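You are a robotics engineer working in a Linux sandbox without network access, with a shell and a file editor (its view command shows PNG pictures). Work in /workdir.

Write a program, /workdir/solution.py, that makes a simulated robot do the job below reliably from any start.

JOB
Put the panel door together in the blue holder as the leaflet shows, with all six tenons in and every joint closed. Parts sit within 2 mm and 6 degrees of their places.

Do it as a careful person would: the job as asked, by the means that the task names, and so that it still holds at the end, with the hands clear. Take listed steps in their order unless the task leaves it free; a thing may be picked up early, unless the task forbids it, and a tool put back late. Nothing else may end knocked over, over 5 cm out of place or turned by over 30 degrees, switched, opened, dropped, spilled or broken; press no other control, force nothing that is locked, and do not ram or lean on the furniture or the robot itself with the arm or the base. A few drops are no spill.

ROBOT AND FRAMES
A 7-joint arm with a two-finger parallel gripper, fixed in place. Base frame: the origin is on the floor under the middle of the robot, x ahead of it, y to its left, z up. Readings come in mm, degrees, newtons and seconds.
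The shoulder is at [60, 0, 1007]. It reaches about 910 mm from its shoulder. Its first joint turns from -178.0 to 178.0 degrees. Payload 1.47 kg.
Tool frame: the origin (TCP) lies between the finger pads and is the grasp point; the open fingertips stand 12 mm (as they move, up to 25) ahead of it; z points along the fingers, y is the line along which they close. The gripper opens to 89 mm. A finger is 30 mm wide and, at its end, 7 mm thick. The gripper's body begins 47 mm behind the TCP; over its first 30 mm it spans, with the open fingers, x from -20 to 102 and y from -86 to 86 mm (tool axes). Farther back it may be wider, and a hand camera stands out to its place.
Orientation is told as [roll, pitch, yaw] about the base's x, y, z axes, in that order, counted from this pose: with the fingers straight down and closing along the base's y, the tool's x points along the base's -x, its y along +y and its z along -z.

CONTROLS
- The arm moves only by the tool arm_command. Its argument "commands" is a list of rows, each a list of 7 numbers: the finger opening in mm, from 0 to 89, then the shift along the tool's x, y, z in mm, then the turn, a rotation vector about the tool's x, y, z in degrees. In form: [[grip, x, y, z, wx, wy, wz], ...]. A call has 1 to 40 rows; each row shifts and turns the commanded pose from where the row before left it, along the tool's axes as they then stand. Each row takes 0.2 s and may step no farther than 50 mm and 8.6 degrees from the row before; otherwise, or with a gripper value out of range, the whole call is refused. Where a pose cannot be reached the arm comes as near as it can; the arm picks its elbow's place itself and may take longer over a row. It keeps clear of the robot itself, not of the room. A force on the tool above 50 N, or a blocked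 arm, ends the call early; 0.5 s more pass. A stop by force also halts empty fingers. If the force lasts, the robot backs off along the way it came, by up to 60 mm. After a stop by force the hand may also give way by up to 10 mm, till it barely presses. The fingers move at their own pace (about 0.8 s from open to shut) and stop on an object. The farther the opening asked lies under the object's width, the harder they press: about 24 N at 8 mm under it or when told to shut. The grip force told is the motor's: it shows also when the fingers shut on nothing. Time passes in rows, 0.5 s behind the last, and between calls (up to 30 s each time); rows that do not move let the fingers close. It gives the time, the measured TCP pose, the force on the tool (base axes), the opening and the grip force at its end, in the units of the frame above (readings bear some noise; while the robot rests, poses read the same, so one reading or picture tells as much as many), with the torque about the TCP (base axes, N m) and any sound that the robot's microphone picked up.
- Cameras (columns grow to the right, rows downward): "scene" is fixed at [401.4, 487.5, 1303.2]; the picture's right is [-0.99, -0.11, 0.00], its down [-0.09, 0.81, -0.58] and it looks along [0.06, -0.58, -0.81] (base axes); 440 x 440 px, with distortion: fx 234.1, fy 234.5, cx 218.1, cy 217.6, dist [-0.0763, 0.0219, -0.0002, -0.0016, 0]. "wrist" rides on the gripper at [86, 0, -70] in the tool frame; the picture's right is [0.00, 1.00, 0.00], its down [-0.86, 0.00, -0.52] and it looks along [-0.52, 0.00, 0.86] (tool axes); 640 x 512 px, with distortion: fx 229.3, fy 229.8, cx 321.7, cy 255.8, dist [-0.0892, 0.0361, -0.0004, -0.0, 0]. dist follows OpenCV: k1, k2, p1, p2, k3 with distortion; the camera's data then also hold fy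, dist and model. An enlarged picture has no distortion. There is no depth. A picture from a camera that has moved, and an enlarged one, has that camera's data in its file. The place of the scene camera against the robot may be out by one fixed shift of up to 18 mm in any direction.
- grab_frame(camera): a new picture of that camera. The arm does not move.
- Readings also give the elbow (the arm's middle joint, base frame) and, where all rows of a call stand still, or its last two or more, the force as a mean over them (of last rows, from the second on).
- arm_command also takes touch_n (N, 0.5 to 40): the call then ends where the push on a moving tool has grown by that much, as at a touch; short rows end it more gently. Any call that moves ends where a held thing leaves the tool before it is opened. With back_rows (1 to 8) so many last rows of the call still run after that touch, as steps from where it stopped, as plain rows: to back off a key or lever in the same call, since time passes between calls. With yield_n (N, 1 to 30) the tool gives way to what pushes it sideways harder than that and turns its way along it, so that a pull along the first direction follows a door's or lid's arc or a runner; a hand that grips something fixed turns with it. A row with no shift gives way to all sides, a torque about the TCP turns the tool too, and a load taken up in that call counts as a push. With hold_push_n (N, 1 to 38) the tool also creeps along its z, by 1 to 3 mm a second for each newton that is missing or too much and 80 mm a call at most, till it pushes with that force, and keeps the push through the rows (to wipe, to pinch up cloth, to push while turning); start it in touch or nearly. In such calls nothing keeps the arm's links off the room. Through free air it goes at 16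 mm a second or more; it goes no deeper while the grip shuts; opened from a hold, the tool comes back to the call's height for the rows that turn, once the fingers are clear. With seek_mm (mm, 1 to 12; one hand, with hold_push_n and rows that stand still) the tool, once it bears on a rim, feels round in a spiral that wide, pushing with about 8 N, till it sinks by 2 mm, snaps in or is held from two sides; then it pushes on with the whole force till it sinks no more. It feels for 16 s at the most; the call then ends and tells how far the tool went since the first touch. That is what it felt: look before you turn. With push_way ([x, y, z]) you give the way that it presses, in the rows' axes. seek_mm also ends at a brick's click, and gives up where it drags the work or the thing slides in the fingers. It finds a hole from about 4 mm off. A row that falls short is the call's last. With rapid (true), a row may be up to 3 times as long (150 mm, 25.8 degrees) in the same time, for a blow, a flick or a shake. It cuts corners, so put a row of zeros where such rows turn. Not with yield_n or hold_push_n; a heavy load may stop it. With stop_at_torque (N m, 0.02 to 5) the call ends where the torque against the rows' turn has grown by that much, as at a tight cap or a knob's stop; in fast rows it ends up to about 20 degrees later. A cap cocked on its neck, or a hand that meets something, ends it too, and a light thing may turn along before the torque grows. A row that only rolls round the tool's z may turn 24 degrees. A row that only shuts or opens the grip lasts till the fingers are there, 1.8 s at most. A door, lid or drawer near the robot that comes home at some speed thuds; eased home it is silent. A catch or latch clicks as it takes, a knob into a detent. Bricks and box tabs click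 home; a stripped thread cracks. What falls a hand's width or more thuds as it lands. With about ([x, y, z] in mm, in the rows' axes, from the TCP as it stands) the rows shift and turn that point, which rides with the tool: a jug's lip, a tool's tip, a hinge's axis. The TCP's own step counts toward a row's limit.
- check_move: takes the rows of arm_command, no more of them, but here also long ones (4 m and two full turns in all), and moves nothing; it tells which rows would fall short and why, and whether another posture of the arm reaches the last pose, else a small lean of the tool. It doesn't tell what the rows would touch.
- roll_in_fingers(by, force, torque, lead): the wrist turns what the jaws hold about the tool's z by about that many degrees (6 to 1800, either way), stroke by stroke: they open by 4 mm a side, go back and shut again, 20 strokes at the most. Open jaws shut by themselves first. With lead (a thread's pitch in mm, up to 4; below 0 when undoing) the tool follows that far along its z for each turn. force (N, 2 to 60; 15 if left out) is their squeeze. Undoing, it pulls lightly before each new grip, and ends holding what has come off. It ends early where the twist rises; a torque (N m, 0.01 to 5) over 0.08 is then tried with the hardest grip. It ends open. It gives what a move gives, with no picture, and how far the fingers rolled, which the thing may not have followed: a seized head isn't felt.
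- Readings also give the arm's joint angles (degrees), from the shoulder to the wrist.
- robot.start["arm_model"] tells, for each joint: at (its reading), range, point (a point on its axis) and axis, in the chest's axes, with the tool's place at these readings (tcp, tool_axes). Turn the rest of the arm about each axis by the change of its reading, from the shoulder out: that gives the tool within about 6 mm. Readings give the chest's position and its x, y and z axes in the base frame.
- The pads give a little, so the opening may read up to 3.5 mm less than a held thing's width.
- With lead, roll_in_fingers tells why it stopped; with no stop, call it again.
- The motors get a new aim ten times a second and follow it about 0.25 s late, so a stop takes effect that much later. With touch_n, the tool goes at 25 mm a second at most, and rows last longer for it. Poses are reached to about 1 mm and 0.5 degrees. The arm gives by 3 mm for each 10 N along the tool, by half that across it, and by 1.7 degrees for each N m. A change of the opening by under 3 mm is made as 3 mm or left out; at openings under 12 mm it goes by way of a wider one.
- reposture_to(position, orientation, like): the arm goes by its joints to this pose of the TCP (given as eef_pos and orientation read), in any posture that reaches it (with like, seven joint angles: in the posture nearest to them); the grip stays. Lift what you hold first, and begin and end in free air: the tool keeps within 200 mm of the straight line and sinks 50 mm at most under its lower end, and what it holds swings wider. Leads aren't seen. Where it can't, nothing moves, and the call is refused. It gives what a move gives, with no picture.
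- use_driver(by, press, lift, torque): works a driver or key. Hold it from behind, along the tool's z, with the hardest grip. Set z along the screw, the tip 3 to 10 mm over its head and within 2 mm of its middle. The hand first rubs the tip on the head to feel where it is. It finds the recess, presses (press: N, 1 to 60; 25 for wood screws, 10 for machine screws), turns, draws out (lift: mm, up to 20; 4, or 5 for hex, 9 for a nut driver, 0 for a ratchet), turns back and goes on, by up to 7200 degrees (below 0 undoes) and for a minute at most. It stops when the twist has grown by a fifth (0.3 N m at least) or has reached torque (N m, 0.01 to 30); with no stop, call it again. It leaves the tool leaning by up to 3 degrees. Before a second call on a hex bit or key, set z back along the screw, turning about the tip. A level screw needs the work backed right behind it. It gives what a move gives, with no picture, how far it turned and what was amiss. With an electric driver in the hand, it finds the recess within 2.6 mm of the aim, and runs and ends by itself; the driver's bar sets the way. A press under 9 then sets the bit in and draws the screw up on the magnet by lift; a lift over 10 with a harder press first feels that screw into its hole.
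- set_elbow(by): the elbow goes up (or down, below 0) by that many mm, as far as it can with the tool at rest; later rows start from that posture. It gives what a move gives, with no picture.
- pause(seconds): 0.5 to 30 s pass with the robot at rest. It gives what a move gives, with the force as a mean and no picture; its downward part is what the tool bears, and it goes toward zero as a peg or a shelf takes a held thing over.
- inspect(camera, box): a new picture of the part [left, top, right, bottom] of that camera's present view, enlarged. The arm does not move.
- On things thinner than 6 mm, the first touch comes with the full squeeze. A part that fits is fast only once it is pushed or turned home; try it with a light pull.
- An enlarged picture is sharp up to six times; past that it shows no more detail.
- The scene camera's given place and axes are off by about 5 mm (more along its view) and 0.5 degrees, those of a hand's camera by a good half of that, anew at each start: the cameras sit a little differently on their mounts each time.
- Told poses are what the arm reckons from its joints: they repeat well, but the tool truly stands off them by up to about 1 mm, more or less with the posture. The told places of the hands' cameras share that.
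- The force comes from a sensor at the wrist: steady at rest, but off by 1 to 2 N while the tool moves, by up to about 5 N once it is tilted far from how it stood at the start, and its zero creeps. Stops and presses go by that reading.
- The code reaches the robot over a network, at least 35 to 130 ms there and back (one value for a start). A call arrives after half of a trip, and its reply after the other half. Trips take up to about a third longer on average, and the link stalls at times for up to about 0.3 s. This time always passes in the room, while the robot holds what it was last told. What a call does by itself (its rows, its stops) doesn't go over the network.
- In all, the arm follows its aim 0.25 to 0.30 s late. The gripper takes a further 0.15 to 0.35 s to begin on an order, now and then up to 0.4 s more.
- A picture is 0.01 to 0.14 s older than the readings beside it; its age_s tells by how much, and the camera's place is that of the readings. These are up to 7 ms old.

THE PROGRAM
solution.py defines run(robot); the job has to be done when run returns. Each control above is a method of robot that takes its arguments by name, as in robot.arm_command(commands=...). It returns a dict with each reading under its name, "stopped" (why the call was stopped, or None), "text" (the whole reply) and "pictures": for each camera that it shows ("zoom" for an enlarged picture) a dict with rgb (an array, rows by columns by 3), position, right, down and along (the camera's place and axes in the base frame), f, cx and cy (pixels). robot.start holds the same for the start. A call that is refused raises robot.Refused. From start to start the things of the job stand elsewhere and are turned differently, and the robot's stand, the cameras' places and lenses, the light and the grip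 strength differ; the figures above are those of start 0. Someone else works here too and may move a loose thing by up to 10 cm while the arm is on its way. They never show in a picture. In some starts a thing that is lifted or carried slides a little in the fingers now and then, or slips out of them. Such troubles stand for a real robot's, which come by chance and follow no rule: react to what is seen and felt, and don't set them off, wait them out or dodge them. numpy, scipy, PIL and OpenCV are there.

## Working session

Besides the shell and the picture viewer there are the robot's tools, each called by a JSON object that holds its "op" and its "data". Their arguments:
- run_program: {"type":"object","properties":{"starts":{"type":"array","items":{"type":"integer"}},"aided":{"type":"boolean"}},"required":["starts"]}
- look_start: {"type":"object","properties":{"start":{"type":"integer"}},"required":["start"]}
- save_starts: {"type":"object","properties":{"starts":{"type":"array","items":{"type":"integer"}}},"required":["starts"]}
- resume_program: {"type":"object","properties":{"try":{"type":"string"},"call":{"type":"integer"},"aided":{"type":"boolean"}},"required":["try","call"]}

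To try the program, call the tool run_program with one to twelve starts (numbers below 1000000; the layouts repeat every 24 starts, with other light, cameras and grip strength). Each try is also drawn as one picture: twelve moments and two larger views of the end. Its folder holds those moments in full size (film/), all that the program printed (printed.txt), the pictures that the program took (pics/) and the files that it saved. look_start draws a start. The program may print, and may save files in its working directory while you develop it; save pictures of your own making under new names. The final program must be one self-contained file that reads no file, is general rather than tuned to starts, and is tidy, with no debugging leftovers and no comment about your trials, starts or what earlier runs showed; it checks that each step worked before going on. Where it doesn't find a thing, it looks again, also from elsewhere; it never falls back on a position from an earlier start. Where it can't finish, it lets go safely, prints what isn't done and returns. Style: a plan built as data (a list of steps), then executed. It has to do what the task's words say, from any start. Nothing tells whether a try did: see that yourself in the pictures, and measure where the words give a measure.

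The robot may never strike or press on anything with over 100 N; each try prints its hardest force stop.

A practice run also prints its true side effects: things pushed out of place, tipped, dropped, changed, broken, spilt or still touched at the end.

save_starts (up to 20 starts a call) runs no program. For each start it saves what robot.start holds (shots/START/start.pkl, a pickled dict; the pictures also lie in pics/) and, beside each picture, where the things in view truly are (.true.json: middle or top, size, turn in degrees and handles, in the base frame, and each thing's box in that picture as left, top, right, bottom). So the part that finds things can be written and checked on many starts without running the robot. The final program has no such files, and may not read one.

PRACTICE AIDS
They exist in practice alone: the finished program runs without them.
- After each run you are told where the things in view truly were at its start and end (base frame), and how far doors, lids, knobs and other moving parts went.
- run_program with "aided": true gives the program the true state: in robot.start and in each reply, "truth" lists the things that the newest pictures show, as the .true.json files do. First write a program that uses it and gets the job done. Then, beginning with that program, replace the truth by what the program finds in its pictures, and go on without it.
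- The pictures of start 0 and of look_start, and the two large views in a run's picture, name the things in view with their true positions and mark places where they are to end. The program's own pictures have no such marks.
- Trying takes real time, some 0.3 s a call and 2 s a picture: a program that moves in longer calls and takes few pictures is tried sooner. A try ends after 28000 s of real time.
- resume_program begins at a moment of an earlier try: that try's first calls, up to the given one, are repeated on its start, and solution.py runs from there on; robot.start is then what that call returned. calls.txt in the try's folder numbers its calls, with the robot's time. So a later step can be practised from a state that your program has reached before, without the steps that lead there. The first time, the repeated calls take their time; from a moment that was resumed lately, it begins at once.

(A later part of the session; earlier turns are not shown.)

```bash
cd /workdir/dev; cat p3_shapes.py p4_vision.py
```

```text
# ---------------------------------------------------------------- the kit

def ring(*corners):
    return list(zip(corners, corners[1:] + corners[:1]))


def oblong(x0, x1, y0, y1):
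    return [(x0, y0), (x1, y0), (x1, y1), (x0, y1)]


def rim(outline, z):
    return ring(*[(x, y, z) for x, y in outline])


def prism(outline, z0, z1):
    """The edges of an upright prism."""
    return rim(outline, z0) + rim(outline, z1) + [((x, y, z0), (x, y, z1)) for x, y in outline]


def blocks(spans):
    return [edge for span in spans for edge in prism(oblong(*span[:4]), *span[4:])]


def centred(*halves):
    return [(-x, x, -y, y, -z, z) for x, y, z in halves]


class Shape:
    """A thing's edges and solid, its colour, and the half turns that leave it the same."""

    def __init__(self, name, edges, solid, colour=None, half_turns=()):
        self.name, self.colour = name, colour
        self.edges = np.array(edges, float)
        self.solid = solid if isinstance(solid, Boxes) else Boxes.spanning(*solid)
        self.half = np.abs(self.edges).max((0, 1))
        self.hull = Boxes(np.eye(4), self.half)
        self.symmetries = [np.eye(4)] + [spin(axis * 180) for axis in half_turns]

    def only(self, edges, solid=None):
        return Shape(self.name, edges, solid or self.solid, self.colour)


RESTING = [np.eye(4), spin(Y * 90), spin(X * 90)]
JOINT_SPACING = 150.0
BOARD_TOP, TABLE_TOP = -10.0, -19.0
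STILE_SLOTS = [edge for x0, x1, y in [(-160.2, -139.8, 4.2), (-137.7, -12.3, 3.5), (-10.2, 10.2, 4.2),
                                      (12.3, 137.7, 3.5), (139.8, 160.2, 4.2)]
               for edge in rim(oblong(x0, x1, -y, y), 20)]
RAIL_GROOVE = [edge for y in (-3.5, 3.5)
               for edge in ring((12.3, y, -62.5), (20, y, -62.5), (20, y, 62.5), (12.3, y, 62.5))[:3]]


def rail_shape(name, both_grooved):
    grooved = [(20, -10), (20, -3.5), (12.3, -3.5), (12.3, 3.5), (20, 3.5), (20, 10)]
    other = grooved if both_grooved else [(20, -10), (20, 10)]
    mortise = oblong(-10.2, 10.2, -4.2, 4.2)
    edges = prism(grooved + [(-x, -y) for x, y in other], -62.5, 62.5) + rim(mortise, 62.5) + rim(mortise, -62.5)
    spans = [(-20, 20, 3.5, 10, -62.5, 62.5), (-20, 20, -10, -3.5, -62.5, 62.5),
             (-12.3 if both_grooved else -20, 12.3, -10, 10, -62.5, 62.5)]
    return Shape(name, edges, spans, "brown", [X, Y, Z] if both_grooved else [X])


def tenon_shape():
    def octagon(x, y, cut):
        half = [(x, cut - y), (x, y - cut), (x - cut, y), (cut - x, y)]
        return half + [(-a, -b) for a, b in half]

    tip = octagon(8.8, 2.8, 1.3)
    edges = prism(octagon(10, 4, 2), -16, 16) + rim(tip, 18) + rim(tip, -18)
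    spans = centred((10, 2, 16), (9, 3, 16), (8, 4, 16), (8.8, 1.5, 18), (7.5, 2.8, 18))
    return Shape("tenon", edges, spans, "pale", [X, Y, Z])


def panel_shape():
    tip = oblong(-59.8, 59.8, -1.8, 1.8)
    edges = prism(oblong(-61, 61, -3, 3), -67, 67) + rim(tip, 69) + rim(tip, -69)
    return Shape("panel", edges, centred((61, 3, 67), (59.8, 1.8, 69)), "pale", [X, Y, Z])


def holder_shape():
    spans = [(-185, 185, -40, 40, BOARD_TOP, 0)]
    for end in (1, -1):
        spans += [(end * 170.7, end * 180.5, -18, 18, 0, 14)]
        spans += [(end * 90, end * 150, side * 10.7, side * 18.5, 0, 17.5) for side in (1, -1)]
    return Shape("holder", blocks(spans), spans, "blue")


def leaflet_shape():
    """Its origin lies on the table, under the middle of the sheet's lower edge."""
    print_marks = [edge for span in [(8.5, 192, 25, 64.5), (16, 184.3, 40, 49.5), (-210, 210, 0, 300)]
                   for edge in rim(oblong(*span), 0)]
    solid = Boxes.spanning((-210, 210, 0, 300, -4, 0)).at(LEAFLET_FACE) + Boxes.spanning((-210, 210, 1, 193, 0, 4))
    return Shape("leaflet", carry(LEAFLET_FACE, print_marks), solid)


# The parts board and its racks are told in the holder's frame.
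BOARD_SPAN = (-390, 390, -225, 105, TABLE_TOP, BOARD_TOP)
RACK_SPANS = [(-332, -268, -86, 86, BOARD_TOP, 10), (-357, -213, -201, -114, BOARD_TOP, 2),
              (250, 270, -150, 4, BOARD_TOP, 12), (330, 350, -150, 4, BOARD_TOP, 12)]
TENON_SOCKETS = [shift(x, y, 8) for y in (-130, -185) for x in (-235, -285, -335)]
PANEL_SLOTS = [shift(300, y, 59) for y in (-23, -123)]
LEAFLET_FACE = shift(0, 0, 5.7) @ spin(X * 60)
LEAFLET_MARK = carry(LEAFLET_FACE, (100, 45, 0))

STILE = Shape("stile", blocks(centred((170, 10, 20))) + STILE_SLOTS, centred((170, 10, 20)), "brown", [Z])
END_RAIL = rail_shape("end rail", False)
MIDDLE_RAIL = rail_shape("middle rail", True)
TENON = tenon_shape()
PANEL = panel_shape()
HOLDER = holder_shape()
LEAFLET = leaflet_shape()
RACKS = Shape("racks", blocks(RACK_SPANS), RACK_SPANS, "pale")
BOARD = Shape("parts board", blocks([BOARD_SPAN]), [BOARD_SPAN])
FINGERS = Shape("open fingers", [
    edge for side in (1, -1) for edge in np.array([
        ((14.55, 51.87, -6.3), (14.55, 51.87, 5.7)), ((14.39, 47.3, 9.7), (14.39, 50.7, 9.7)),
        ((-9.45, 44.4, 9.84), (8.55, 44.4, 9.84)), ((-15.23, 44.4, -21.3), (-15.23, 44.4, 4.7))]) * (1, side, 1)], [])


def assembly(things):
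    """One shape out of several, each given with its pose."""
    solid = sum((shape.solid.at(pose) for shape, pose in things), Boxes())
    edges = np.concatenate([carry(pose, shape.edges) for shape, pose in things])
    return Shape("assembly", edges, solid)


FIXTURES = assembly([(shape, np.eye(4)) for shape in (HOLDER, RACKS, BOARD)])


# ---------------------------------------------------------------- pictures and edge fitting

class View:
    """One picture of the wrist camera, with the hand as it stood then."""

    def __init__(self, picture, tool, opening, camera):
        self.rgb = picture["rgb"]
        self.told = frame(np.c_[picture["right"], picture["down"], picture["along"]], picture["position"])
        self.focal = np.array([picture["f"], picture.get("fy", picture["f"])])
        self.centre = np.array([picture["cx"], picture["cy"]])
        self.distortion = picture.get("dist", np.zeros(5))
        self.tool, self.camera = tool, camera
        self.hand = (finger_boxes(opening) + HAND_BODY).at(tool)

    @property
    def pose(self):
        return self.pose_with(np.eye(4))

    def pose_with(self, remount):
        return self.tool @ remount @ self.camera.mount @ inverse(self.tool) @ self.told

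    @property
    def eye(self):
        return self.pose[:3, 3]

    def project(self, points, pose=None):
        """Pixels of base-frame points; those behind the camera land far outside."""
        local = carry(inverse(self.pose if pose is None else pose), points)
        x, y = (local[..., i] / np.maximum(local[..., 2], 1e-3) for i in (0, 1))
        k1, k2, p1, p2, k3 = self.distortion
        r2 = np.minimum(x * x + y * y, 5.0)
        radial = 1 + r2 * (k1 + r2 * (k2 + r2 * k3))
        bent = np.stack([x * radial + 2 * p1 * x * y + p2 * (r2 + 2 * x * x),
                         y * radial + 2 * p2 * x * y + p1 * (r2 + 2 * y * y)], -1)
        return bent * self.focal + self.centre

    def rays(self, pixels):
        """Unit directions of pixels, in the camera's axes."""
        lens = np.array([[self.focal[0], 0, self.centre[0]], [0, self.focal[1], self.centre[1]], [0, 0, 1]])
        flat = cv2.undistortPoints(np.array(pixels, float).reshape(-1, 1, 2), lens,
                                   np.array(self.distortion, float))[:, 0]
        return unit(np.c_[flat, np.ones(len(flat))])

    @cached_property
    def all_rays(self):
        pixels = np.indices(self.rgb.shape[:2])[::-1].transpose(1, 2, 0)
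        return self.rays(pixels).reshape(self.rgb.shape).astype(np.float32)

    def on_plane(self, pixels, height):
        rays = self.rays(pixels) @ self.pose[:3, :3].T
        return self.eye + rays * (height - self.eye[2]) / np.minimum(rays[:, 2:], -1e-3)

    def within(self, pixels, margin=2):
        return ((pixels >= margin) & (pixels < np.array(self.rgb.shape[1::-1]) - 1 - margin)).all(-1)

    def sees(self, points, screens):
        seen = self.within(self.project(points))
        seen[seen] = ~(screens + self.hand).hide(points[seen], self.eye)
        return seen


def sample(image, pixels):
    """Interpolated values of an image at an array of pixels."""
    flat = np.clip(pixels.reshape(-1, 2), -10, 5000).astype(np.float32)
    grid = np.resize(flat, ((len(flat) + 999) // 1000, 1000, 2))
    values = cv2.remap(image, grid, None, cv2.INTER_LINEAR, borderMode=cv2.BORDER_REPLICATE)
    return values.reshape(-1, *image.shape[2:])[:len(flat)].reshape(*pixels.shape[:-1], *image.shape[2:])


def edge_points(shape, pose, view, screens, count):
    """Points on the shape's visible edges: own-frame places, pixels and picture normals."""
    starts, spans = shape.edges[:, 0], shape.edges[:, 1] - shape.edges[:, 0]
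    fine = np.linspace(0, 1, 25)[:, None, None]
    traced = view.project(carry(pose, starts + spans * fine))
    lengths = np.linalg.norm(np.diff(traced, axis=0), axis=2) * view.within(traced[1:]) * view.within(traced[:-1])
    spacing = max(5.0, lengths.sum() / count)
    numbers = np.where(lengths.sum(0) > 5, np.maximum(lengths.sum(0) / spacing, 3), 0).astype(int)
    owner = np.repeat(np.arange(len(starts)), numbers)
    if not len(owner):
        return np.zeros((0, 3)), np.zeros((0, 2)), np.zeros((0, 2)), owner
    part = np.concatenate([
        np.interp((np.arange(n) + 1) / (n + 1) * lengths[:, i].sum(),
                  np.r_[0, np.cumsum(lengths[:, i] + 1e-9)], fine.ravel())
        for i, n in enumerate(numbers)])
    local = starts[owner] + spans[owner] * part[:, None]
    seen = view.sees(carry(pose, local), screens + shape.solid.grown(-0.05).at(pose))
    local, owner = local[seen], owner[seen]
    pixels = view.project(carry(pose, local))
    along = unit(view.project(carry(pose, local + unit(spans[owner]) * 0.1)) - pixels)
    return local, pixels, along[:, ::-1] * (1, -1), owner


def edge_candidates(view, pixels, normals, reach, keep=6):
    """Where the colour steps along each normal, in pixels, and how clearly (0 to 1)."""
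    offsets = np.arange(-reach - 3, reach + 4)
    beside = np.arange(-3, 4)[:, None, None] * (normals[:, ::-1] * (1, -1))[:, None, None]
    grid = pixels[:, None, None] + offsets[:, None] * normals[:, None, None] + beside
    profile = sample(view.rgb.astype(np.float32), grid).mean(1)
    slope = np.linalg.norm(ndimage.gaussian_filter1d(profile, 0.9, axis=1, order=1), axis=2)
    before, here, after = slope[:, 2:-4], slope[:, 3:-3], slope[:, 4:-2]
    contrast = np.maximum(here - 0.9, 0) / (profile[:, 3:-3].mean(2) + 25)
    clearness = contrast / (contrast + 0.025) * (here > before) * (here >= after)
    places = offsets[3:-3] + np.clip(0.5 * (after - before) / (2 * here - before - after + 1e-6), -0.5, 0.5)
    best = np.argsort(-clearness, axis=1)[:, :keep]
    return np.take_along_axis(places, best, 1), np.take_along_axis(clearness, best, 1)


@dataclass
class Fit:
    pose: np.ndarray
    support: float
    points: int
    doubt: np.ndarray
    mount: np.ndarray


def best_change(jacobian, places, clearness, spread, centre, search):
    """The change of parameters that lays the edge points on the edge candidates."""
    typical = np.sqrt(((jacobian * spread) ** 2).sum(1).mean())
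    changes, blur = np.zeros((1, len(spread))), 1.5
    if search:
        blur = max(1.5, 0.2 * typical)
        trials = np.random.default_rng(0).normal(size=(3000, len(spread))) * spread
        trials *= np.linspace(0, 1.3, len(trials))[:, None] ** 0.5
        some = slice(None, None, max(1, len(jacobian) // 200))
        reach = int(np.abs(places).max()) + 2
        steps = np.arange(-reach, reach + 1)[:, None]
        table = (clearness[some, None] * np.exp(-0.5 * ((steps - places[some, None]) / blur) ** 2)).max(2)
        index = np.clip(np.rint(trials @ jacobian[some].T).astype(int) + reach, 0, 2 * reach)
        scores = table[np.arange(len(table)), index].sum(1)
        changes = np.r_[changes, trials[np.argsort(-scores)[:15]]]
    prior = np.diag(1 / spread ** 2) * len(jacobian) / 60
    for width in np.geomspace(blur, 0.7, 10):
        misses = places - (changes @ jacobian.T)[..., None]
        weights = clearness * np.exp(-0.5 * (misses / width) ** 2)
        score = weights.max(2).mean(1)
        weights /= (weights.sum(2, keepdims=True) + 0.15) * width ** 2
        normal = (jacobian.T * weights.sum(2)[:, None]) @ jacobian + prior
        pull = (weights * places).sum(2) @ jacobian + prior @ centre
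        changes = np.linalg.solve(normal, pull[..., None])[..., 0]
    best = np.argmax(score - 0.004 * (((changes - centre) / spread) ** 2).sum(1))
    return changes[best], np.sqrt(np.diag(np.linalg.inv(normal[best])) * len(jacobian) / 60)


def fit_edges(shape, pose, views, spread, screens=Boxes(), axes=None):
    """Refines a pose until the shape's edges lie on those in the views.

    The spread tells how far off the pose may be, as a nudge in the given axes
    (else the shape's own). Six more numbers let the camera's mount vary too.
    """
    spread = np.array(spread, float)
    axes = pose if axes is None else axes
    grip = inverse(axes) @ pose
    change, support, doubt, total = np.zeros(len(spread)), 0.0, spread, 0

    def unpack(values):
        return axes @ nudge(values) @ grip, nudge(values[6:]) if len(values) > 6 else np.eye(4)

    for stage in range(3):
        rows = []
        for view in views:
            placed, mount = unpack(change)
            local, _, normals, _ = edge_points(shape, placed, view, screens, 400)
            if len(local) < 4:
                continue
            pixels = [view.project(carry(moved, local), view.pose_with(mounted)) for moved, mounted
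                      in map(unpack, change + np.r_[[0 * change], 0.01 * np.eye(len(change))])]
            jacobian = ((np.array(pixels[1:]) - pixels[0]) * normals).sum(2).T / 0.01
            typical = np.sqrt(((jacobian * spread) ** 2).sum(1).mean())
            reach = int(np.clip(2.5 * typical, 5, 90)) if stage == 0 else 5
            rows.append((jacobian, *edge_candidates(view, pixels[0], normals, reach, 10 if stage == 0 else 4)))
        if not rows:
            return Fit(pose, 0.0, 0, spread, np.eye(4))
        jacobian, places, clearness = (np.concatenate(column) for column in zip(*rows))
        step, doubt = best_change(jacobian, places, clearness, spread, -change, stage == 0)
        change = change + step
        near = np.abs(places - (jacobian @ step)[:, None]) < 1.2
        support, total = ((clearness * near).max(1) > 0.2).mean(), len(jacobian)
    placed, mount = unpack(change)
    return Fit(placed, support, total, doubt, mount)
```

```bash
cd /workdir/dev; cat p5_find.py p6_plan.py
```

```text
# ---------------------------------------------------------------- finding things by their colour

def tints(view):
    """Logarithms of red and of blue, each against green."""
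    logs = np.log(cv2.GaussianBlur(view.rgb.astype(np.float32), (0, 0), 0.9) + 3)
    return logs[..., [0, 2]] - logs[..., [1]]


def likeness(view, colour):
    """How well each pixel has the colour, from 0 to 1; the parts board is the reference."""
    def ramp(values, low, high):
        return np.clip((values - low) / (high - low), 0, 1)

    red, blue = np.moveaxis(tints(view) - np.float32(view.camera.board_tint), 2, 0)
    warmth, purple = red - blue, red + 0.8 * blue
    if colour == "blue":
        return ramp(-warmth, 0.2, 0.4)
    if colour == "brown":
        return ramp(warmth, 0.18, 0.36) * ramp(purple, 0.11, 0.21)
    return ramp(warmth, 0.13, 0.27) * ramp(purple, 0.25, 0.15)


def depth_map(view, solid):
    """For each pixel, how far from the camera it meets the solid."""
    depth = np.full(view.rgb.shape[:2], 1e4, np.float32)
    wires = np.array(blocks(centred((1, 1, 1))), float)
    wires = np.linspace(wires[:, 0], wires[:, 1], 9).reshape(-1, 3)
    for pose, half in zip(solid.poses, solid.halves):
        points = carry(pose, wires * half)
        points = points[(points - view.eye) @ view.pose[:3, 2] > 5]
        if len(points):
            (left, top), (right, bottom) = np.clip(
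                np.percentile(view.project(points), (0, 100), axis=0) + [[-2], [3]], 0, 4000).astype(int)
            window = depth[top:bottom, left:right]
            rays = view.all_rays[top:bottom, left:right] @ (view.pose[:3, :3].T @ pose[:3, :3])
            enter, leave = slab_passage(carry(inverse(pose), view.eye), rays, half)
            window[:] = np.minimum(window, np.where((enter < leave) & (leave > 0), enter, 1e4))
    return depth


def blue_patches(view, height):
    """Middle, heading, length and width of each blue patch, as if it lay level at that height."""
    mask = cv2.morphologyEx((likeness(view, "blue") > 0.5).astype(np.uint8), cv2.MORPH_OPEN, np.ones((3, 3)))
    patches = []
    for contour in cv2.findContours(mask, cv2.RETR_EXTERNAL, cv2.CHAIN_APPROX_NONE)[0]:
        if cv2.contourArea(contour) > 250 and view.within(contour[:, 0], 1).all():
            middle, sides, angle = cv2.minAreaRect(view.on_plane(contour[:, 0], height)[:, :2].astype(np.float32))
            patches.append((np.r_[middle, height], angle + 90 * (sides[1] > sides[0]), max(sides), min(sides)))
    return patches


def find_holder(view):
    """The holder's pose from one wide view, or None. Its known length tells how far off it is."""
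    fits = []
    for middle, yaw, length, width in blue_patches(view, view.eye[2] - 400):
        if 3.6 < length / max(width, 1) < 5.4:
            place = view.eye + (middle - view.eye) * 376 / length
            for half_turn in (0, 180):
                fit = Fit(shift(place) @ spin(Z * (yaw + half_turn)), 0, 0, None, None)
                for spread in ((4, 4, 8, 0.4, 0.4, 1), (2, 2, 3, 0.4, 0.4, 0.4)):
                    fit = fit_edges(FIXTURES, fit.pose, [view], spread)
                fits.append(fit)
    best = max(fits, key=lambda fit: fit.support, default=None)
    if best is None or best.support < 0.6:
        return None
    return shift(best.pose[:3, 3]) @ spin(Z * heading(best.pose[:3, 0]))


def find_leaflet(views, holder):
    """The leaflet's pose from the blue figure on it, or None."""
    table = holder[2, 3] + TABLE_TOP
    for view in views:
        for middle, yaw, length, width in blue_patches(view, table + LEAFLET_MARK[2]):
            if 160 < length < 230 and width < 110:
                yaw += 180 * (abs(wrap(yaw - heading(holder[:3, 0]))) > 90)
                fit = Fit(shift(middle) @ spin(Z * yaw) @ shift(-LEAFLET_MARK), 0, 0, None, None)
                for spread in ((6, 6, 0.3, 0.1, 0.1, 3), (2, 2, 0.3, 0.1, 0.1, 0.5)):
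                    fit = fit_edges(LEAFLET, fit.pose, views, spread)
                if fit.support > 0.6:
                    return fit.pose
    return None


def skin(shape):
    """Points spread over the shape's hull, each with the area vector that it stands for."""
    counts = np.clip(np.rint(shape.half / shape.half.min() * 1.6), 3, 8).astype(int)
    inner = shape.half - np.minimum(0.25 * shape.half, 2.5)
    ticks = [np.linspace(-half, half, count) for count, half in zip(counts, inner)]
    points, areas = [], []
    for axis, side in itertools.product(range(3), (1, -1)):
        face = list(itertools.product(*ticks[:axis], [side * (shape.half[axis] - 0.5)], *ticks[axis + 1:]))
        points += face
        areas += [np.eye(3)[axis] * 2 * shape.half.prod() / shape.half[axis] / len(face)] * len(face)
    return np.array(points), np.array(areas)


class Evidence:
    """Where the views show a colour (+1) or lack it (-1), unless known things account for that."""

    def __init__(self, views, colour, known):
        self.views, self.maps = views, []
        self.solid = sum((shape.solid.at(pose) for shape, pose in known), Boxes())
        alike = sum((shape.solid.at(pose) for shape, pose in known if shape.colour == colour), Boxes())
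        for view in views:
            values = 2 * likeness(view, colour) - 1
            values[(depth_map(view, alike.grown(2)) < 1e4) & (values > 0)] = 0
            values[[0, -1]] = values[:, [0, -1]] = 0
            self.maps.append(np.dstack([values, depth_map(view, self.solid.grown(1) + view.hand.grown(2))]))

    def at(self, index, points):
        view = self.views[index]
        values, depth = np.moveaxis(sample(self.maps[index], view.project(points)), -1, 0)
        return values * (np.linalg.norm(points - view.eye, axis=-1) < depth + 4)

    def hull(self, points):
        """The points that have the colour in several views and lack it in none."""
        votes = np.zeros(len(points))
        for index in range(len(self.views)):
            here = self.at(index, points)
            points, votes = points[here > -0.5], (votes + here)[here > -0.5]
        points = points[votes > min(1.5, len(self.views) - 0.5)]
        return points[~self.solid.grown(2).contain(points)]

    def cover(self, shape, poses):
        """For each pose, the evidence under the shape's outlines, and the area that bears any."""
        points, areas = skin(shape)
        turns = poses[:, :3, :3].transpose(0, 2, 1)
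        points, areas = points @ turns + poses[:, None, :3, 3], areas @ turns
        total, sight = np.zeros((2, len(poses)))
        for index, view in enumerate(self.views):
            weights = np.abs((areas * unit(points - view.eye)).sum(2))
            here = self.at(index, points)
            total += (weights * here).sum(1)
            sight += (weights * (here != 0)).sum(1)
        return total, sight

    def fill(self, shape, pose):
        """How well the shape's outlines are filled, from -1 to 1; None if it is hardly in sight."""
        total, sight = self.cover(shape, pose[None])
        return total[0] / sight[0] if sight[0] > 2 * shape.half.prod() / np.median(shape.half) else None

    def search(self, shape, points, floor):
        """Poses in which the shape covers most of the colour: one for each way to rest, one leaning."""
        chance = np.random.default_rng(0)
        seeds = self.hull(points)
        levers = np.sqrt((shape.half ** 2).sum() - shape.half ** 2)
        found = []
        for resting in [*RESTING, None] if len(seeds) else ():
            poses = np.tile(np.eye(4), (1500, 1, 1))
            poses[:, :3, 3] = chance.choice(seeds, len(poses))
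            if resting is None:
                poses[:, :3, :3], free = Rotation.random(len(poses), random_state=chance).as_matrix(), np.ones(3)
            else:
                poses[:, :3, :3] = Rotation.from_rotvec(Z * chance.uniform(0, np.pi, (len(poses), 1))).as_matrix()
                poses, free = poses @ resting, np.abs(resting[2, :3])
            for step in np.geomspace(0.3 * np.median(shape.half) + 3, 0.5, 14):
                poses[:, 2, 3] = np.maximum(poses[:, 2, 3], floor + np.abs(poses[:, 2, :3]) @ shape.half)
                best = poses[np.argsort(-self.cover(shape, poses)[0])[:20]]
                sizes = chance.normal(size=(240, 6)) * step * (chance.random((240, 6)) < 0.6)
                steps = np.tile(np.eye(4), (240, 1, 1))
                steps[:, :3, 3] = sizes[:, :3] * np.sqrt(shape.half / np.median(shape.half))
                steps[:, :3, :3] = Rotation.from_rotvec(sizes[:, 3:] * free / levers).as_matrix()
                poses = np.r_[best, np.tile(best, (12, 1, 1)) @ steps]
            found.append(best[0])
        return found


def edge_votes(shape, edges, pose, views, screens):
    """How many points of these edges of the shape are in sight, and how many of them show."""
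    seen = shown = 0
    for view in views:
        _, pixels, normals, _ = edge_points(shape.only(edges), pose, view, screens, 100)
        if len(pixels):
            places, clearness = edge_candidates(view, pixels, normals, 5, 4)
            seen += len(pixels)
            shown += ((clearness * (np.abs(places) < 1.5)).max(1) > 0.35).sum()
    return seen, shown


# ---------------------------------------------------------------- planning grasps and routes

# In the holder's frame: the table, and the room beyond its end that the hand keeps out of.
FURNITURE = Boxes.spanning((-460, 1500, -280, 700, -80, TABLE_TOP), (-1500, -515, -190, 700, -80, 135))
# Where the pads may bear on each kind of part, and the area of contact that makes a sure grip.
HOLDS = {
    STILE: ([X * x for x in (0, 25, -25, 50, -50)], 600),
    END_RAIL: ([Z * z for z in (46, -46, 34, -34, 20, -20)], 750),
    MIDDLE_RAIL: ([Z * z for z in (46, -46, 34, -34, 20, -20)], 750),
    PANEL: ([np.array([x, 0, z]) for x in (0, 30, -30) for z in (52, -52, 62, -62)], 700),
    TENON: ([Z * z for z in (14, -14, 10, -10)], 240),
}
PAD = np.array([(x, 0, -z) for x in np.arange(-14, 15, 2) for z in np.arange(1, 35, 2)], float)
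FINGER_ROOM = 11.0
STAND_OFF = 55.0
LIFT = 35.0


def raised(poses, height):
    return shift(Z * height) @ poses


def backed(tools, length=STAND_OFF):
    return tools @ shift(-Z * length)


@dataclass
class Grasp:
    """The tool's pose and the middle of the contact, both in the part's frame."""
    tool: np.ndarray
    contact: np.ndarray
    width: float
    cost: float

    @property
    def opening(self):
        return self.width + FINGER_ROOM


@cache
def grasps_of(shape):
    holds, sure_area = HOLDS[shape]
    grasps = []
    for axis, side, turn in itertools.product((0, 1), (1, -1), range(0, 360, 15)):
        width, closing = 2 * shape.half[axis], np.eye(3)[axis] * side
        approach = carry(spin(closing * turn), -Z)
        axes = np.c_[np.cross(closing, approach), closing, approach]
        for hold, bite in itertools.product(holds, (-9, -6, -3, 0, 3, 6, 10) if width < 50 else ()):
            tip = frame(axes, hold + approach * bite)
            pad = carry(tip, PAD)
            pad = pad[shape.hull.contain(pad)]
            share = 4 * len(pad) / sure_area
            tool = backed(tip, fingertip(width))
            if share > 0.3 and (HAND_BODY + HAND_CAMERA).at(tool).clearance(shape.hull) > 6:
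                cost = 3 * max(0, 1 - share) + 0.8 * (axis == 0) + 0.1 * share
                grasps.append(Grasp(tool, pad.mean(0), width, cost))
    return grasps


@dataclass
class Transfer:
    """A way to bring a part to a goal: the grasp, and the part's pose at the goal."""
    grasp: Grasp
    goal: np.ndarray
    cost: float

    @property
    def tool(self):
        return self.goal @ self.grasp.tool


class Planner:
    """Finds poses and paths that the arm can reach and that keep clear of given obstacles."""

    def __init__(self, kinematics):
        self.kinematics = kinematics

    def reaches(self, tools):
        return (self.kinematics.spare_reach(tools) > 12) & (np.abs(self.kinematics.twist(tools)) < 135)

    def room(self, tool, carried, obstacles):
        """The clearance of the arm's end, with the boxes that ride on the tool."""
        return (carried.at(tool) + self.kinematics.forearm(tool)).clearance(obstacles)

    def posture_costs(self, shape, pose, rise):
        """For each grasp, how awkward it is to hold a part so; infinite beyond the arm's reach."""
        grasps = grasps_of(shape)
        tools = pose @ np.array([grasp.tool for grasp in grasps])
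        levers = np.linalg.norm(np.array([grasp.contact for grasp in grasps]) @ pose[:2, :3].T, axis=1)
        costs = ((lean_of(tools) / 35) ** 2 + levers * shape.half.prod() / 1e6
                 + np.abs(self.kinematics.twist(tools)) / 600)
        within = self.reaches(np.array([tools, raised(tools, rise), backed(tools)])).all(0)
        return np.where(within & (lean_of(tools) < 62), costs, np.inf)

    def tightness(self, tool, grasp, obstacles, rise):
        """The cost of little room for the hand at a grasp, on coming and on leaving."""
        opened, closed = hand_boxes(grasp.opening), hand_boxes(grasp.width)
        room = np.inf
        for stop, hand in [(tool, opened + closed), (backed(tool, STAND_OFF / 2), opened), (backed(tool), opened),
                           (raised(tool, rise / 2), closed), (raised(tool, rise), closed)]:
            room = min(room, self.room(stop, hand, obstacles))
            if room < 2:
                return np.inf
        return 0.3 * max(0, 7 - room)

    def transfer(self, shape, pose, goals, rise, obstacles):
        """The best transfer of a part to one of the goals, which it enters from `rise` above; or None."""
        grasps = grasps_of(shape)
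        goals = [goal @ turn for goal in goals for turn in shape.symmetries]
        costs = (np.array([grasp.cost for grasp in grasps]) + self.posture_costs(shape, pose, LIFT) / 2
                 + np.array([self.posture_costs(shape, goal, rise) for goal in goals]))
        best, picks = Transfer(None, None, np.inf), {}
        for i, j in zip(*np.unravel_index(np.argsort(costs, axis=None), costs.shape)):
            if costs[i, j] >= best.cost - 0.05:
                break
            if j not in picks:
                picks[j] = self.tightness(pose @ grasps[j].tool, grasps[j], obstacles, LIFT)
            cost = costs[i, j] + picks[j]
            if cost < best.cost:
                cost += self.tightness(goals[i] @ grasps[j].tool, grasps[j], obstacles, rise)
            if cost < best.cost:
                best = Transfer(grasps[j], goals[i], cost)
        return best if best.grasp else None

    def drawn_in(self, pose):
        """The pose, brought towards the robot until it is within reach."""
        inward = unit((self.kinematics.shoulder - pose[:3, 3]) * (1, 1, 0))
        for _ in range(60):
            if self.kinematics.spare_reach(pose) > 12:
                break
            pose = shift(inward * 6) @ pose
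        return pose

    def route(self, start, end, carried, obstacles):
        """The lowest path from one pose to another that keeps well clear, or None."""
        def clear(poses, margin):
            return all(self.room(pose, carried, obstacles) >= margin for pose in poses)

        snug = [min(self.room(pose, carried, obstacles) - 0.5, 6) for pose in (start, end)]
        for margin, rise in itertools.product((24, 10), range(0, 330, 20)):
            height = min(start[2, 3], end[2, 3]) + rise
            first, last = (self.drawn_in(raised(pose, max(0, height - pose[2, 3]))) for pose in (start, end))
            if not clear([first, last], margin):
                continue
            across = [self.drawn_in(pose) for pose in self.kinematics.sweep(first, last)]
            finely = [pose for pair in zip([first] + across, across) for pose in straight(*pair, 18)]
            if (clear(finely, margin) and clear(straight(start, first, 10), snug[0])
                    and clear(straight(last, end, 10), snug[1])):
                return straight(start, first) + across + straight(last, end)
        return None
```

```bash
cd /workdir/dev; cat p7_look.py
```

```text
# ---------------------------------------------------------------- looking

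KIT = {STILE: 2, MIDDLE_RAIL: 1, END_RAIL: 2, PANEL: 2, TENON: 6}
RAILS = (MIDDLE_RAIL, END_RAIL)
# Places over the table for wide views: x and y in the holder's frame, and the tool's outward lean.
STATIONS = [(300, -170, 15), (140, -100, 22), (-40, -110, 28), (-230, -70, 35), (-400, -130, 30), (-260, -250, 15)]
STATION_HEIGHT = 300.0


class Camera:
    """The wrist camera, with what has been learnt about its mount and its colours."""

    def __init__(self, arm):
        self.arm, self.mount, self.board_tint = arm, np.eye(4), (-0.05, -0.1)
        self.first = self.view(arm.robot.start["pictures"]["wrist"])

    def view(self, picture):
        return View(picture, self.arm.tool, self.arm.gap + 1, self)

    def wide(self):
        return self.view(self.arm.robot.grab_frame(camera="wrist")["pictures"]["wrist"])

    def zoom(self, points):
        """An enlarged view of as many of the points as the camera has before it."""
        size = np.array(self.first.rgb.shape[1::-1])
        pixels = np.clip(self.first.project(carry(self.first.tool @ inverse(self.arm.tool), points)), 0, size)
        half = size / 2 * np.clip(((np.ptp(pixels, axis=0) + 16) / size).max(), 1 / 6, 1)
        middle = np.clip((pixels.min(0) + pixels.max(0)) / 2, half, size - half)
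        box = np.r_[middle - half, middle + half].round().astype(int).tolist()
        return self.view(self.arm.robot.inspect(camera="wrist", box=box)["pictures"]["zoom"])

    def calibrate(self, holder, views):
        """Finds the mount's turn from the fixtures and its place from the open fingers; returns the holder's pose."""
        fit = fit_edges(FIXTURES, holder, views, (3, 3, 5, 0.2, 0.1, 0.4, 3, 3, 5, 0.3, 0.3, 0.3))
        self.mount = fit.mount @ self.mount
        fingers = self.zoom(carry(self.arm.tool, FINGERS.edges.reshape(-1, 3)))
        fingers.hand = Boxes()
        for spread in (2.5, 0.5):
            pads = fit_edges(FINGERS, fingers.tool, [fingers], [spread] * 3 + [0.01] * 3)
            held = 0.01 if pads.support > 0.85 else spread
            if pads.support > 0.85:
                self.mount = inverse(pads.pose) @ fingers.tool @ self.mount
            fit = fit_edges(FIXTURES, levelled(fit.pose), views,
                            [spread] * 3 + [0.1, 0.05, 0.3] + [held] * 3 + [0.3] * 3)
            self.mount = fit.mount @ self.mount
        if fit.support < 0.6:
            raise Setback("the holder is not clearly seen")
        bare = carry(fit.pose, [(x, y, BOARD_TOP) for x in range(-200, 200, 10) for y in (-60, 60, 85)])
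        self.board_tint = np.median(np.concatenate(
            [sample(tints(view), view.project(bare))[view.sees(bare, Boxes())] for view in views]), axis=0)
        return levelled(fit.pose)


def levelled(pose, limit=1.5):
    """The pose with one axis set truly upright, if it nearly is."""
    axis = pose[:3, np.argmax(np.abs(pose[2, :3]))]
    axis = axis * np.sign(axis[2])
    tilt = angle_between(axis, Z)
    turn = spin(unit(np.cross(axis, Z)) * tilt * (tilt < limit))
    return frame((turn @ pose)[:3, :3], pose[:3, 3])


def leeway(shape, length):
    """The spread of a pose that moves the shape's corners by about that length."""
    return np.r_[[length] * 3, np.degrees(0.7 * length / np.sqrt((shape.half ** 2).sum() - shape.half ** 2))]


def around(point, size):
    return point + CORNERS * size


@dataclass(eq=False)
class Part:
    shape: Shape
    pose: np.ndarray
    seat: object = None


class Workplace:
    """What is known about the things on the table, and the ways to learn it."""

    def __init__(self, arm):
        self.arm, self.camera, self.planner = arm, Camera(arm), Planner(arm.kinematics)
        self.holder = self.leaflet = None
        self.parts = []
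        self.load = Boxes()

    def things(self, *without):
        things = [(shape, self.holder) for shape in (HOLDER, RACKS, BOARD)]
        if self.leaflet is not None:
            things.append((LEAFLET, self.leaflet))
        return things + [(part.shape, part.pose) for part in self.parts if part not in without]

    def screens(self, *without):
        return sum((shape.solid.at(pose) for shape, pose in self.things(*without)), Boxes())

    def obstacles(self, *without):
        solids = [(shape.hull if shape in KIT else shape.solid).at(pose) for shape, pose in self.things(*without)]
        return sum(solids, FURNITURE.at(self.holder))

    def route_to(self, pose):
        carried = hand_boxes(self.arm.gap) + self.load
        if self.arm.opening > self.arm.gap + 3 or not len(self.load.poses):
            carried = carried + finger_boxes(self.arm.opening)
        return self.planner.route(self.arm.aim, pose, carried, self.obstacles())

    def travel(self, pose, path=None):
        path = path or self.route_to(pose)
        if path is None:
            raise Setback("there is no free way for the hand")
        if not self.arm.follow(path + [pose]):
            raise Setback(f"the arm was stopped on its way ({self.arm.stopped})")
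        self.arm.resync()
        self.arm.keep_elbow_up()

    def outlook(self, place, lean):
        """The tool over a place, leaning away from the robot, with its camera on the far side."""
        bearing = self.arm.kinematics.bearing(place)
        return self.planner.drawn_in(tool_pose(place, bearing + 180, carry(spin(Z * bearing), -Y * lean)[:2]))

    def stations(self):
        return [self.outlook(carry(self.holder, (x, y, STATION_HEIGHT)), lean) for x, y, lean in STATIONS]

    def wide_views(self):
        self.arm.opening = WIDE_OPEN
        stations, views = self.stations(), []
        if distance(self.arm.aim, stations[-1])[0] < distance(self.arm.aim, stations[0])[0]:
            stations.reverse()
        for station in stations:
            self.travel(station)
            views.append(self.camera.wide())
        return views

    def look_at(self, point, tool, size):
        """An enlarged view round a point, with the tool turned as given and as near as is safe."""
        for height in range(110, 330, 30):
            pose = self.planner.drawn_in(shift(point - carry(tool, (0.4 * height, 0, height))) @ tool)
            if self.planner.room(pose, hand_boxes(self.arm.opening), self.obstacles()) > 20:
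                self.travel(pose)
                return self.camera.zoom(around(point, size))
        raise Setback("there is no room for a close look")

    def find_fixtures(self):
        """Finds the holder, the leaflet and the parts, and calibrates the camera on the way."""
        shoulder = self.arm.kinematics.shoulder
        self.arm.opening = WIDE_OPEN
        self.arm.move(raised(self.arm.aim, max(0, shoulder[2] + 85 - self.arm.aim[2, 3])))
        for radius, bearing in itertools.product((415, 330, 520), (8, 35, -20, 65, -50)):
            self.arm.reposture(self.outlook(shoulder + carry(spin(Z * bearing), (radius, 0, 85)), 15))
            self.holder = find_holder(self.camera.wide())
            if self.holder is not None:
                break
        else:
            raise Setback("the holder was not found")
        views = self.wide_views()
        self.holder = self.camera.calibrate(self.holder, views)
        self.parts = [Part(TENON, self.holder @ socket) for socket in TENON_SOCKETS]
        for slot in PANEL_SLOTS:
            fit = fit_edges(PANEL, self.holder @ slot, views, (2, 1.5, 0.3, 1.5, 0.2, 0.5), self.screens())
            if fit.support > 0.65:
                self.parts.append(Part(PANEL, fit.pose))
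        self.take_stock(views)

    def missing(self, *shapes):
        return sum(KIT[shape] for shape in shapes) - sum(part.shape in shapes for part in self.parts)

    def forget_moved(self, views):
        """Forgets the parts that the views show to be gone; tells whether there were any."""
        gone = []
        for part in self.parts:
            fill = Evidence(views, part.shape.colour, self.things(part)).fill(part.shape, part.pose)
            if fill is not None and fill < (-0.4 if part.shape is TENON else 0.1):
                gone.append(part)
        self.parts = [part for part in self.parts if part not in gone]
        return bool(gone)

    def take_stock(self, views):
        """Brings the list of parts up to date from wide views."""
        self.leaflet = next((pose for pose in (find_leaflet(views, self.holder), self.leaflet)
                             if pose is not None), None)
        self.forget_moved(views)
        found = []
        for shapes in ((STILE,), RAILS, (PANEL,), (TENON,)):
            for _ in range(self.missing(*shapes)):
                pose = self.search(shapes[0], views)
                if pose is not None:
                    found.append(Part(shapes[0], pose))
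                    self.parts.append(found[-1])
        for part in found:
            if part.shape is STILE:
                self.tell_sides(part, views)
            elif part.shape in RAILS:
                self.tell_grooves(part)

    def search(self, shape, views):
        """The pose of a part of that shape and colour that is not yet known, or None."""
        step = max(3.0, 0.7 * shape.half.min())
        top = TABLE_TOP + min(150, 2 * shape.half.max() + 45)
        points = carry(self.holder, np.mgrid[-460:520:step, -280:330:step, TABLE_TOP + 2:top:step].reshape(3, -1).T)
        evidence = Evidence(views, shape.colour, self.things())
        plain = shape if shape.colour == "pale" else shape.only(blocks(centred(shape.half)), shape.hull)
        fits = [fit_edges(plain, pose, views, leeway(shape, 2), evidence.solid)
                for pose in evidence.search(shape, points, self.holder[2, 3] + TABLE_TOP)]
        fits = [fit for fit in fits if (evidence.fill(shape, fit.pose) or 0) > (0.1 if shape is TENON else 0.45)]
        best = max(fits, key=lambda fit: fit.support * evidence.cover(shape, fit.pose[None])[0][0], default=None)
        return levelled(best.pose) if best and best.support > 0.6 else None

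    def tell_sides(self, stile, views):
        """Turns a stile's pose so that its mortises are where the views show them."""
        def merit(pose):
            seen, shown = edge_votes(STILE, STILE_SLOTS, pose, views, screens)
            return 2 * shown - seen

        screens = self.screens(stile)
        pose = max((stile.pose, stile.pose @ spin(X * 180)), key=merit)
        stile.pose = levelled(fit_edges(STILE, pose, views, leeway(STILE, 1) * (4, 1, 1, 1, 1, 1), screens).pose)

    def tell_grooves(self, rail):
        """Looks at a rail's end until it is clear which of its sides are grooved."""
        def slant(station):
            sight = unit(carry(station, CAMERA_PLACE) - rail.pose[:3, 3])
            return -abs(sight @ rail.pose[:3, 2])

        screens, views = self.screens(rail), []
        for station in sorted(self.stations(), key=slant):
            self.travel(station)
            views.append(self.camera.zoom(rail.shape.hull.at(rail.pose).corners()))
            rail.pose = levelled(fit_edges(MIDDLE_RAIL, rail.pose, views, leeway(MIDDLE_RAIL, 1), screens).pose)
            sides = [rail.pose, rail.pose @ spin(Z * 180)]
            seen, shown = np.transpose([edge_votes(MIDDLE_RAIL, RAIL_GROOVE, side, views, screens) for side in sides])
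            shares = shown / np.maximum(seen, 1)
            if len(views) > 1 and seen.min() >= 10 and np.abs(shares - 0.45).min() > 0.2 and shares.max() > 0.45:
                break
        rail.shape = MIDDLE_RAIL if shares.min() > 0.45 else END_RAIL
        rail.pose = sides[np.argmax(shares)]
```

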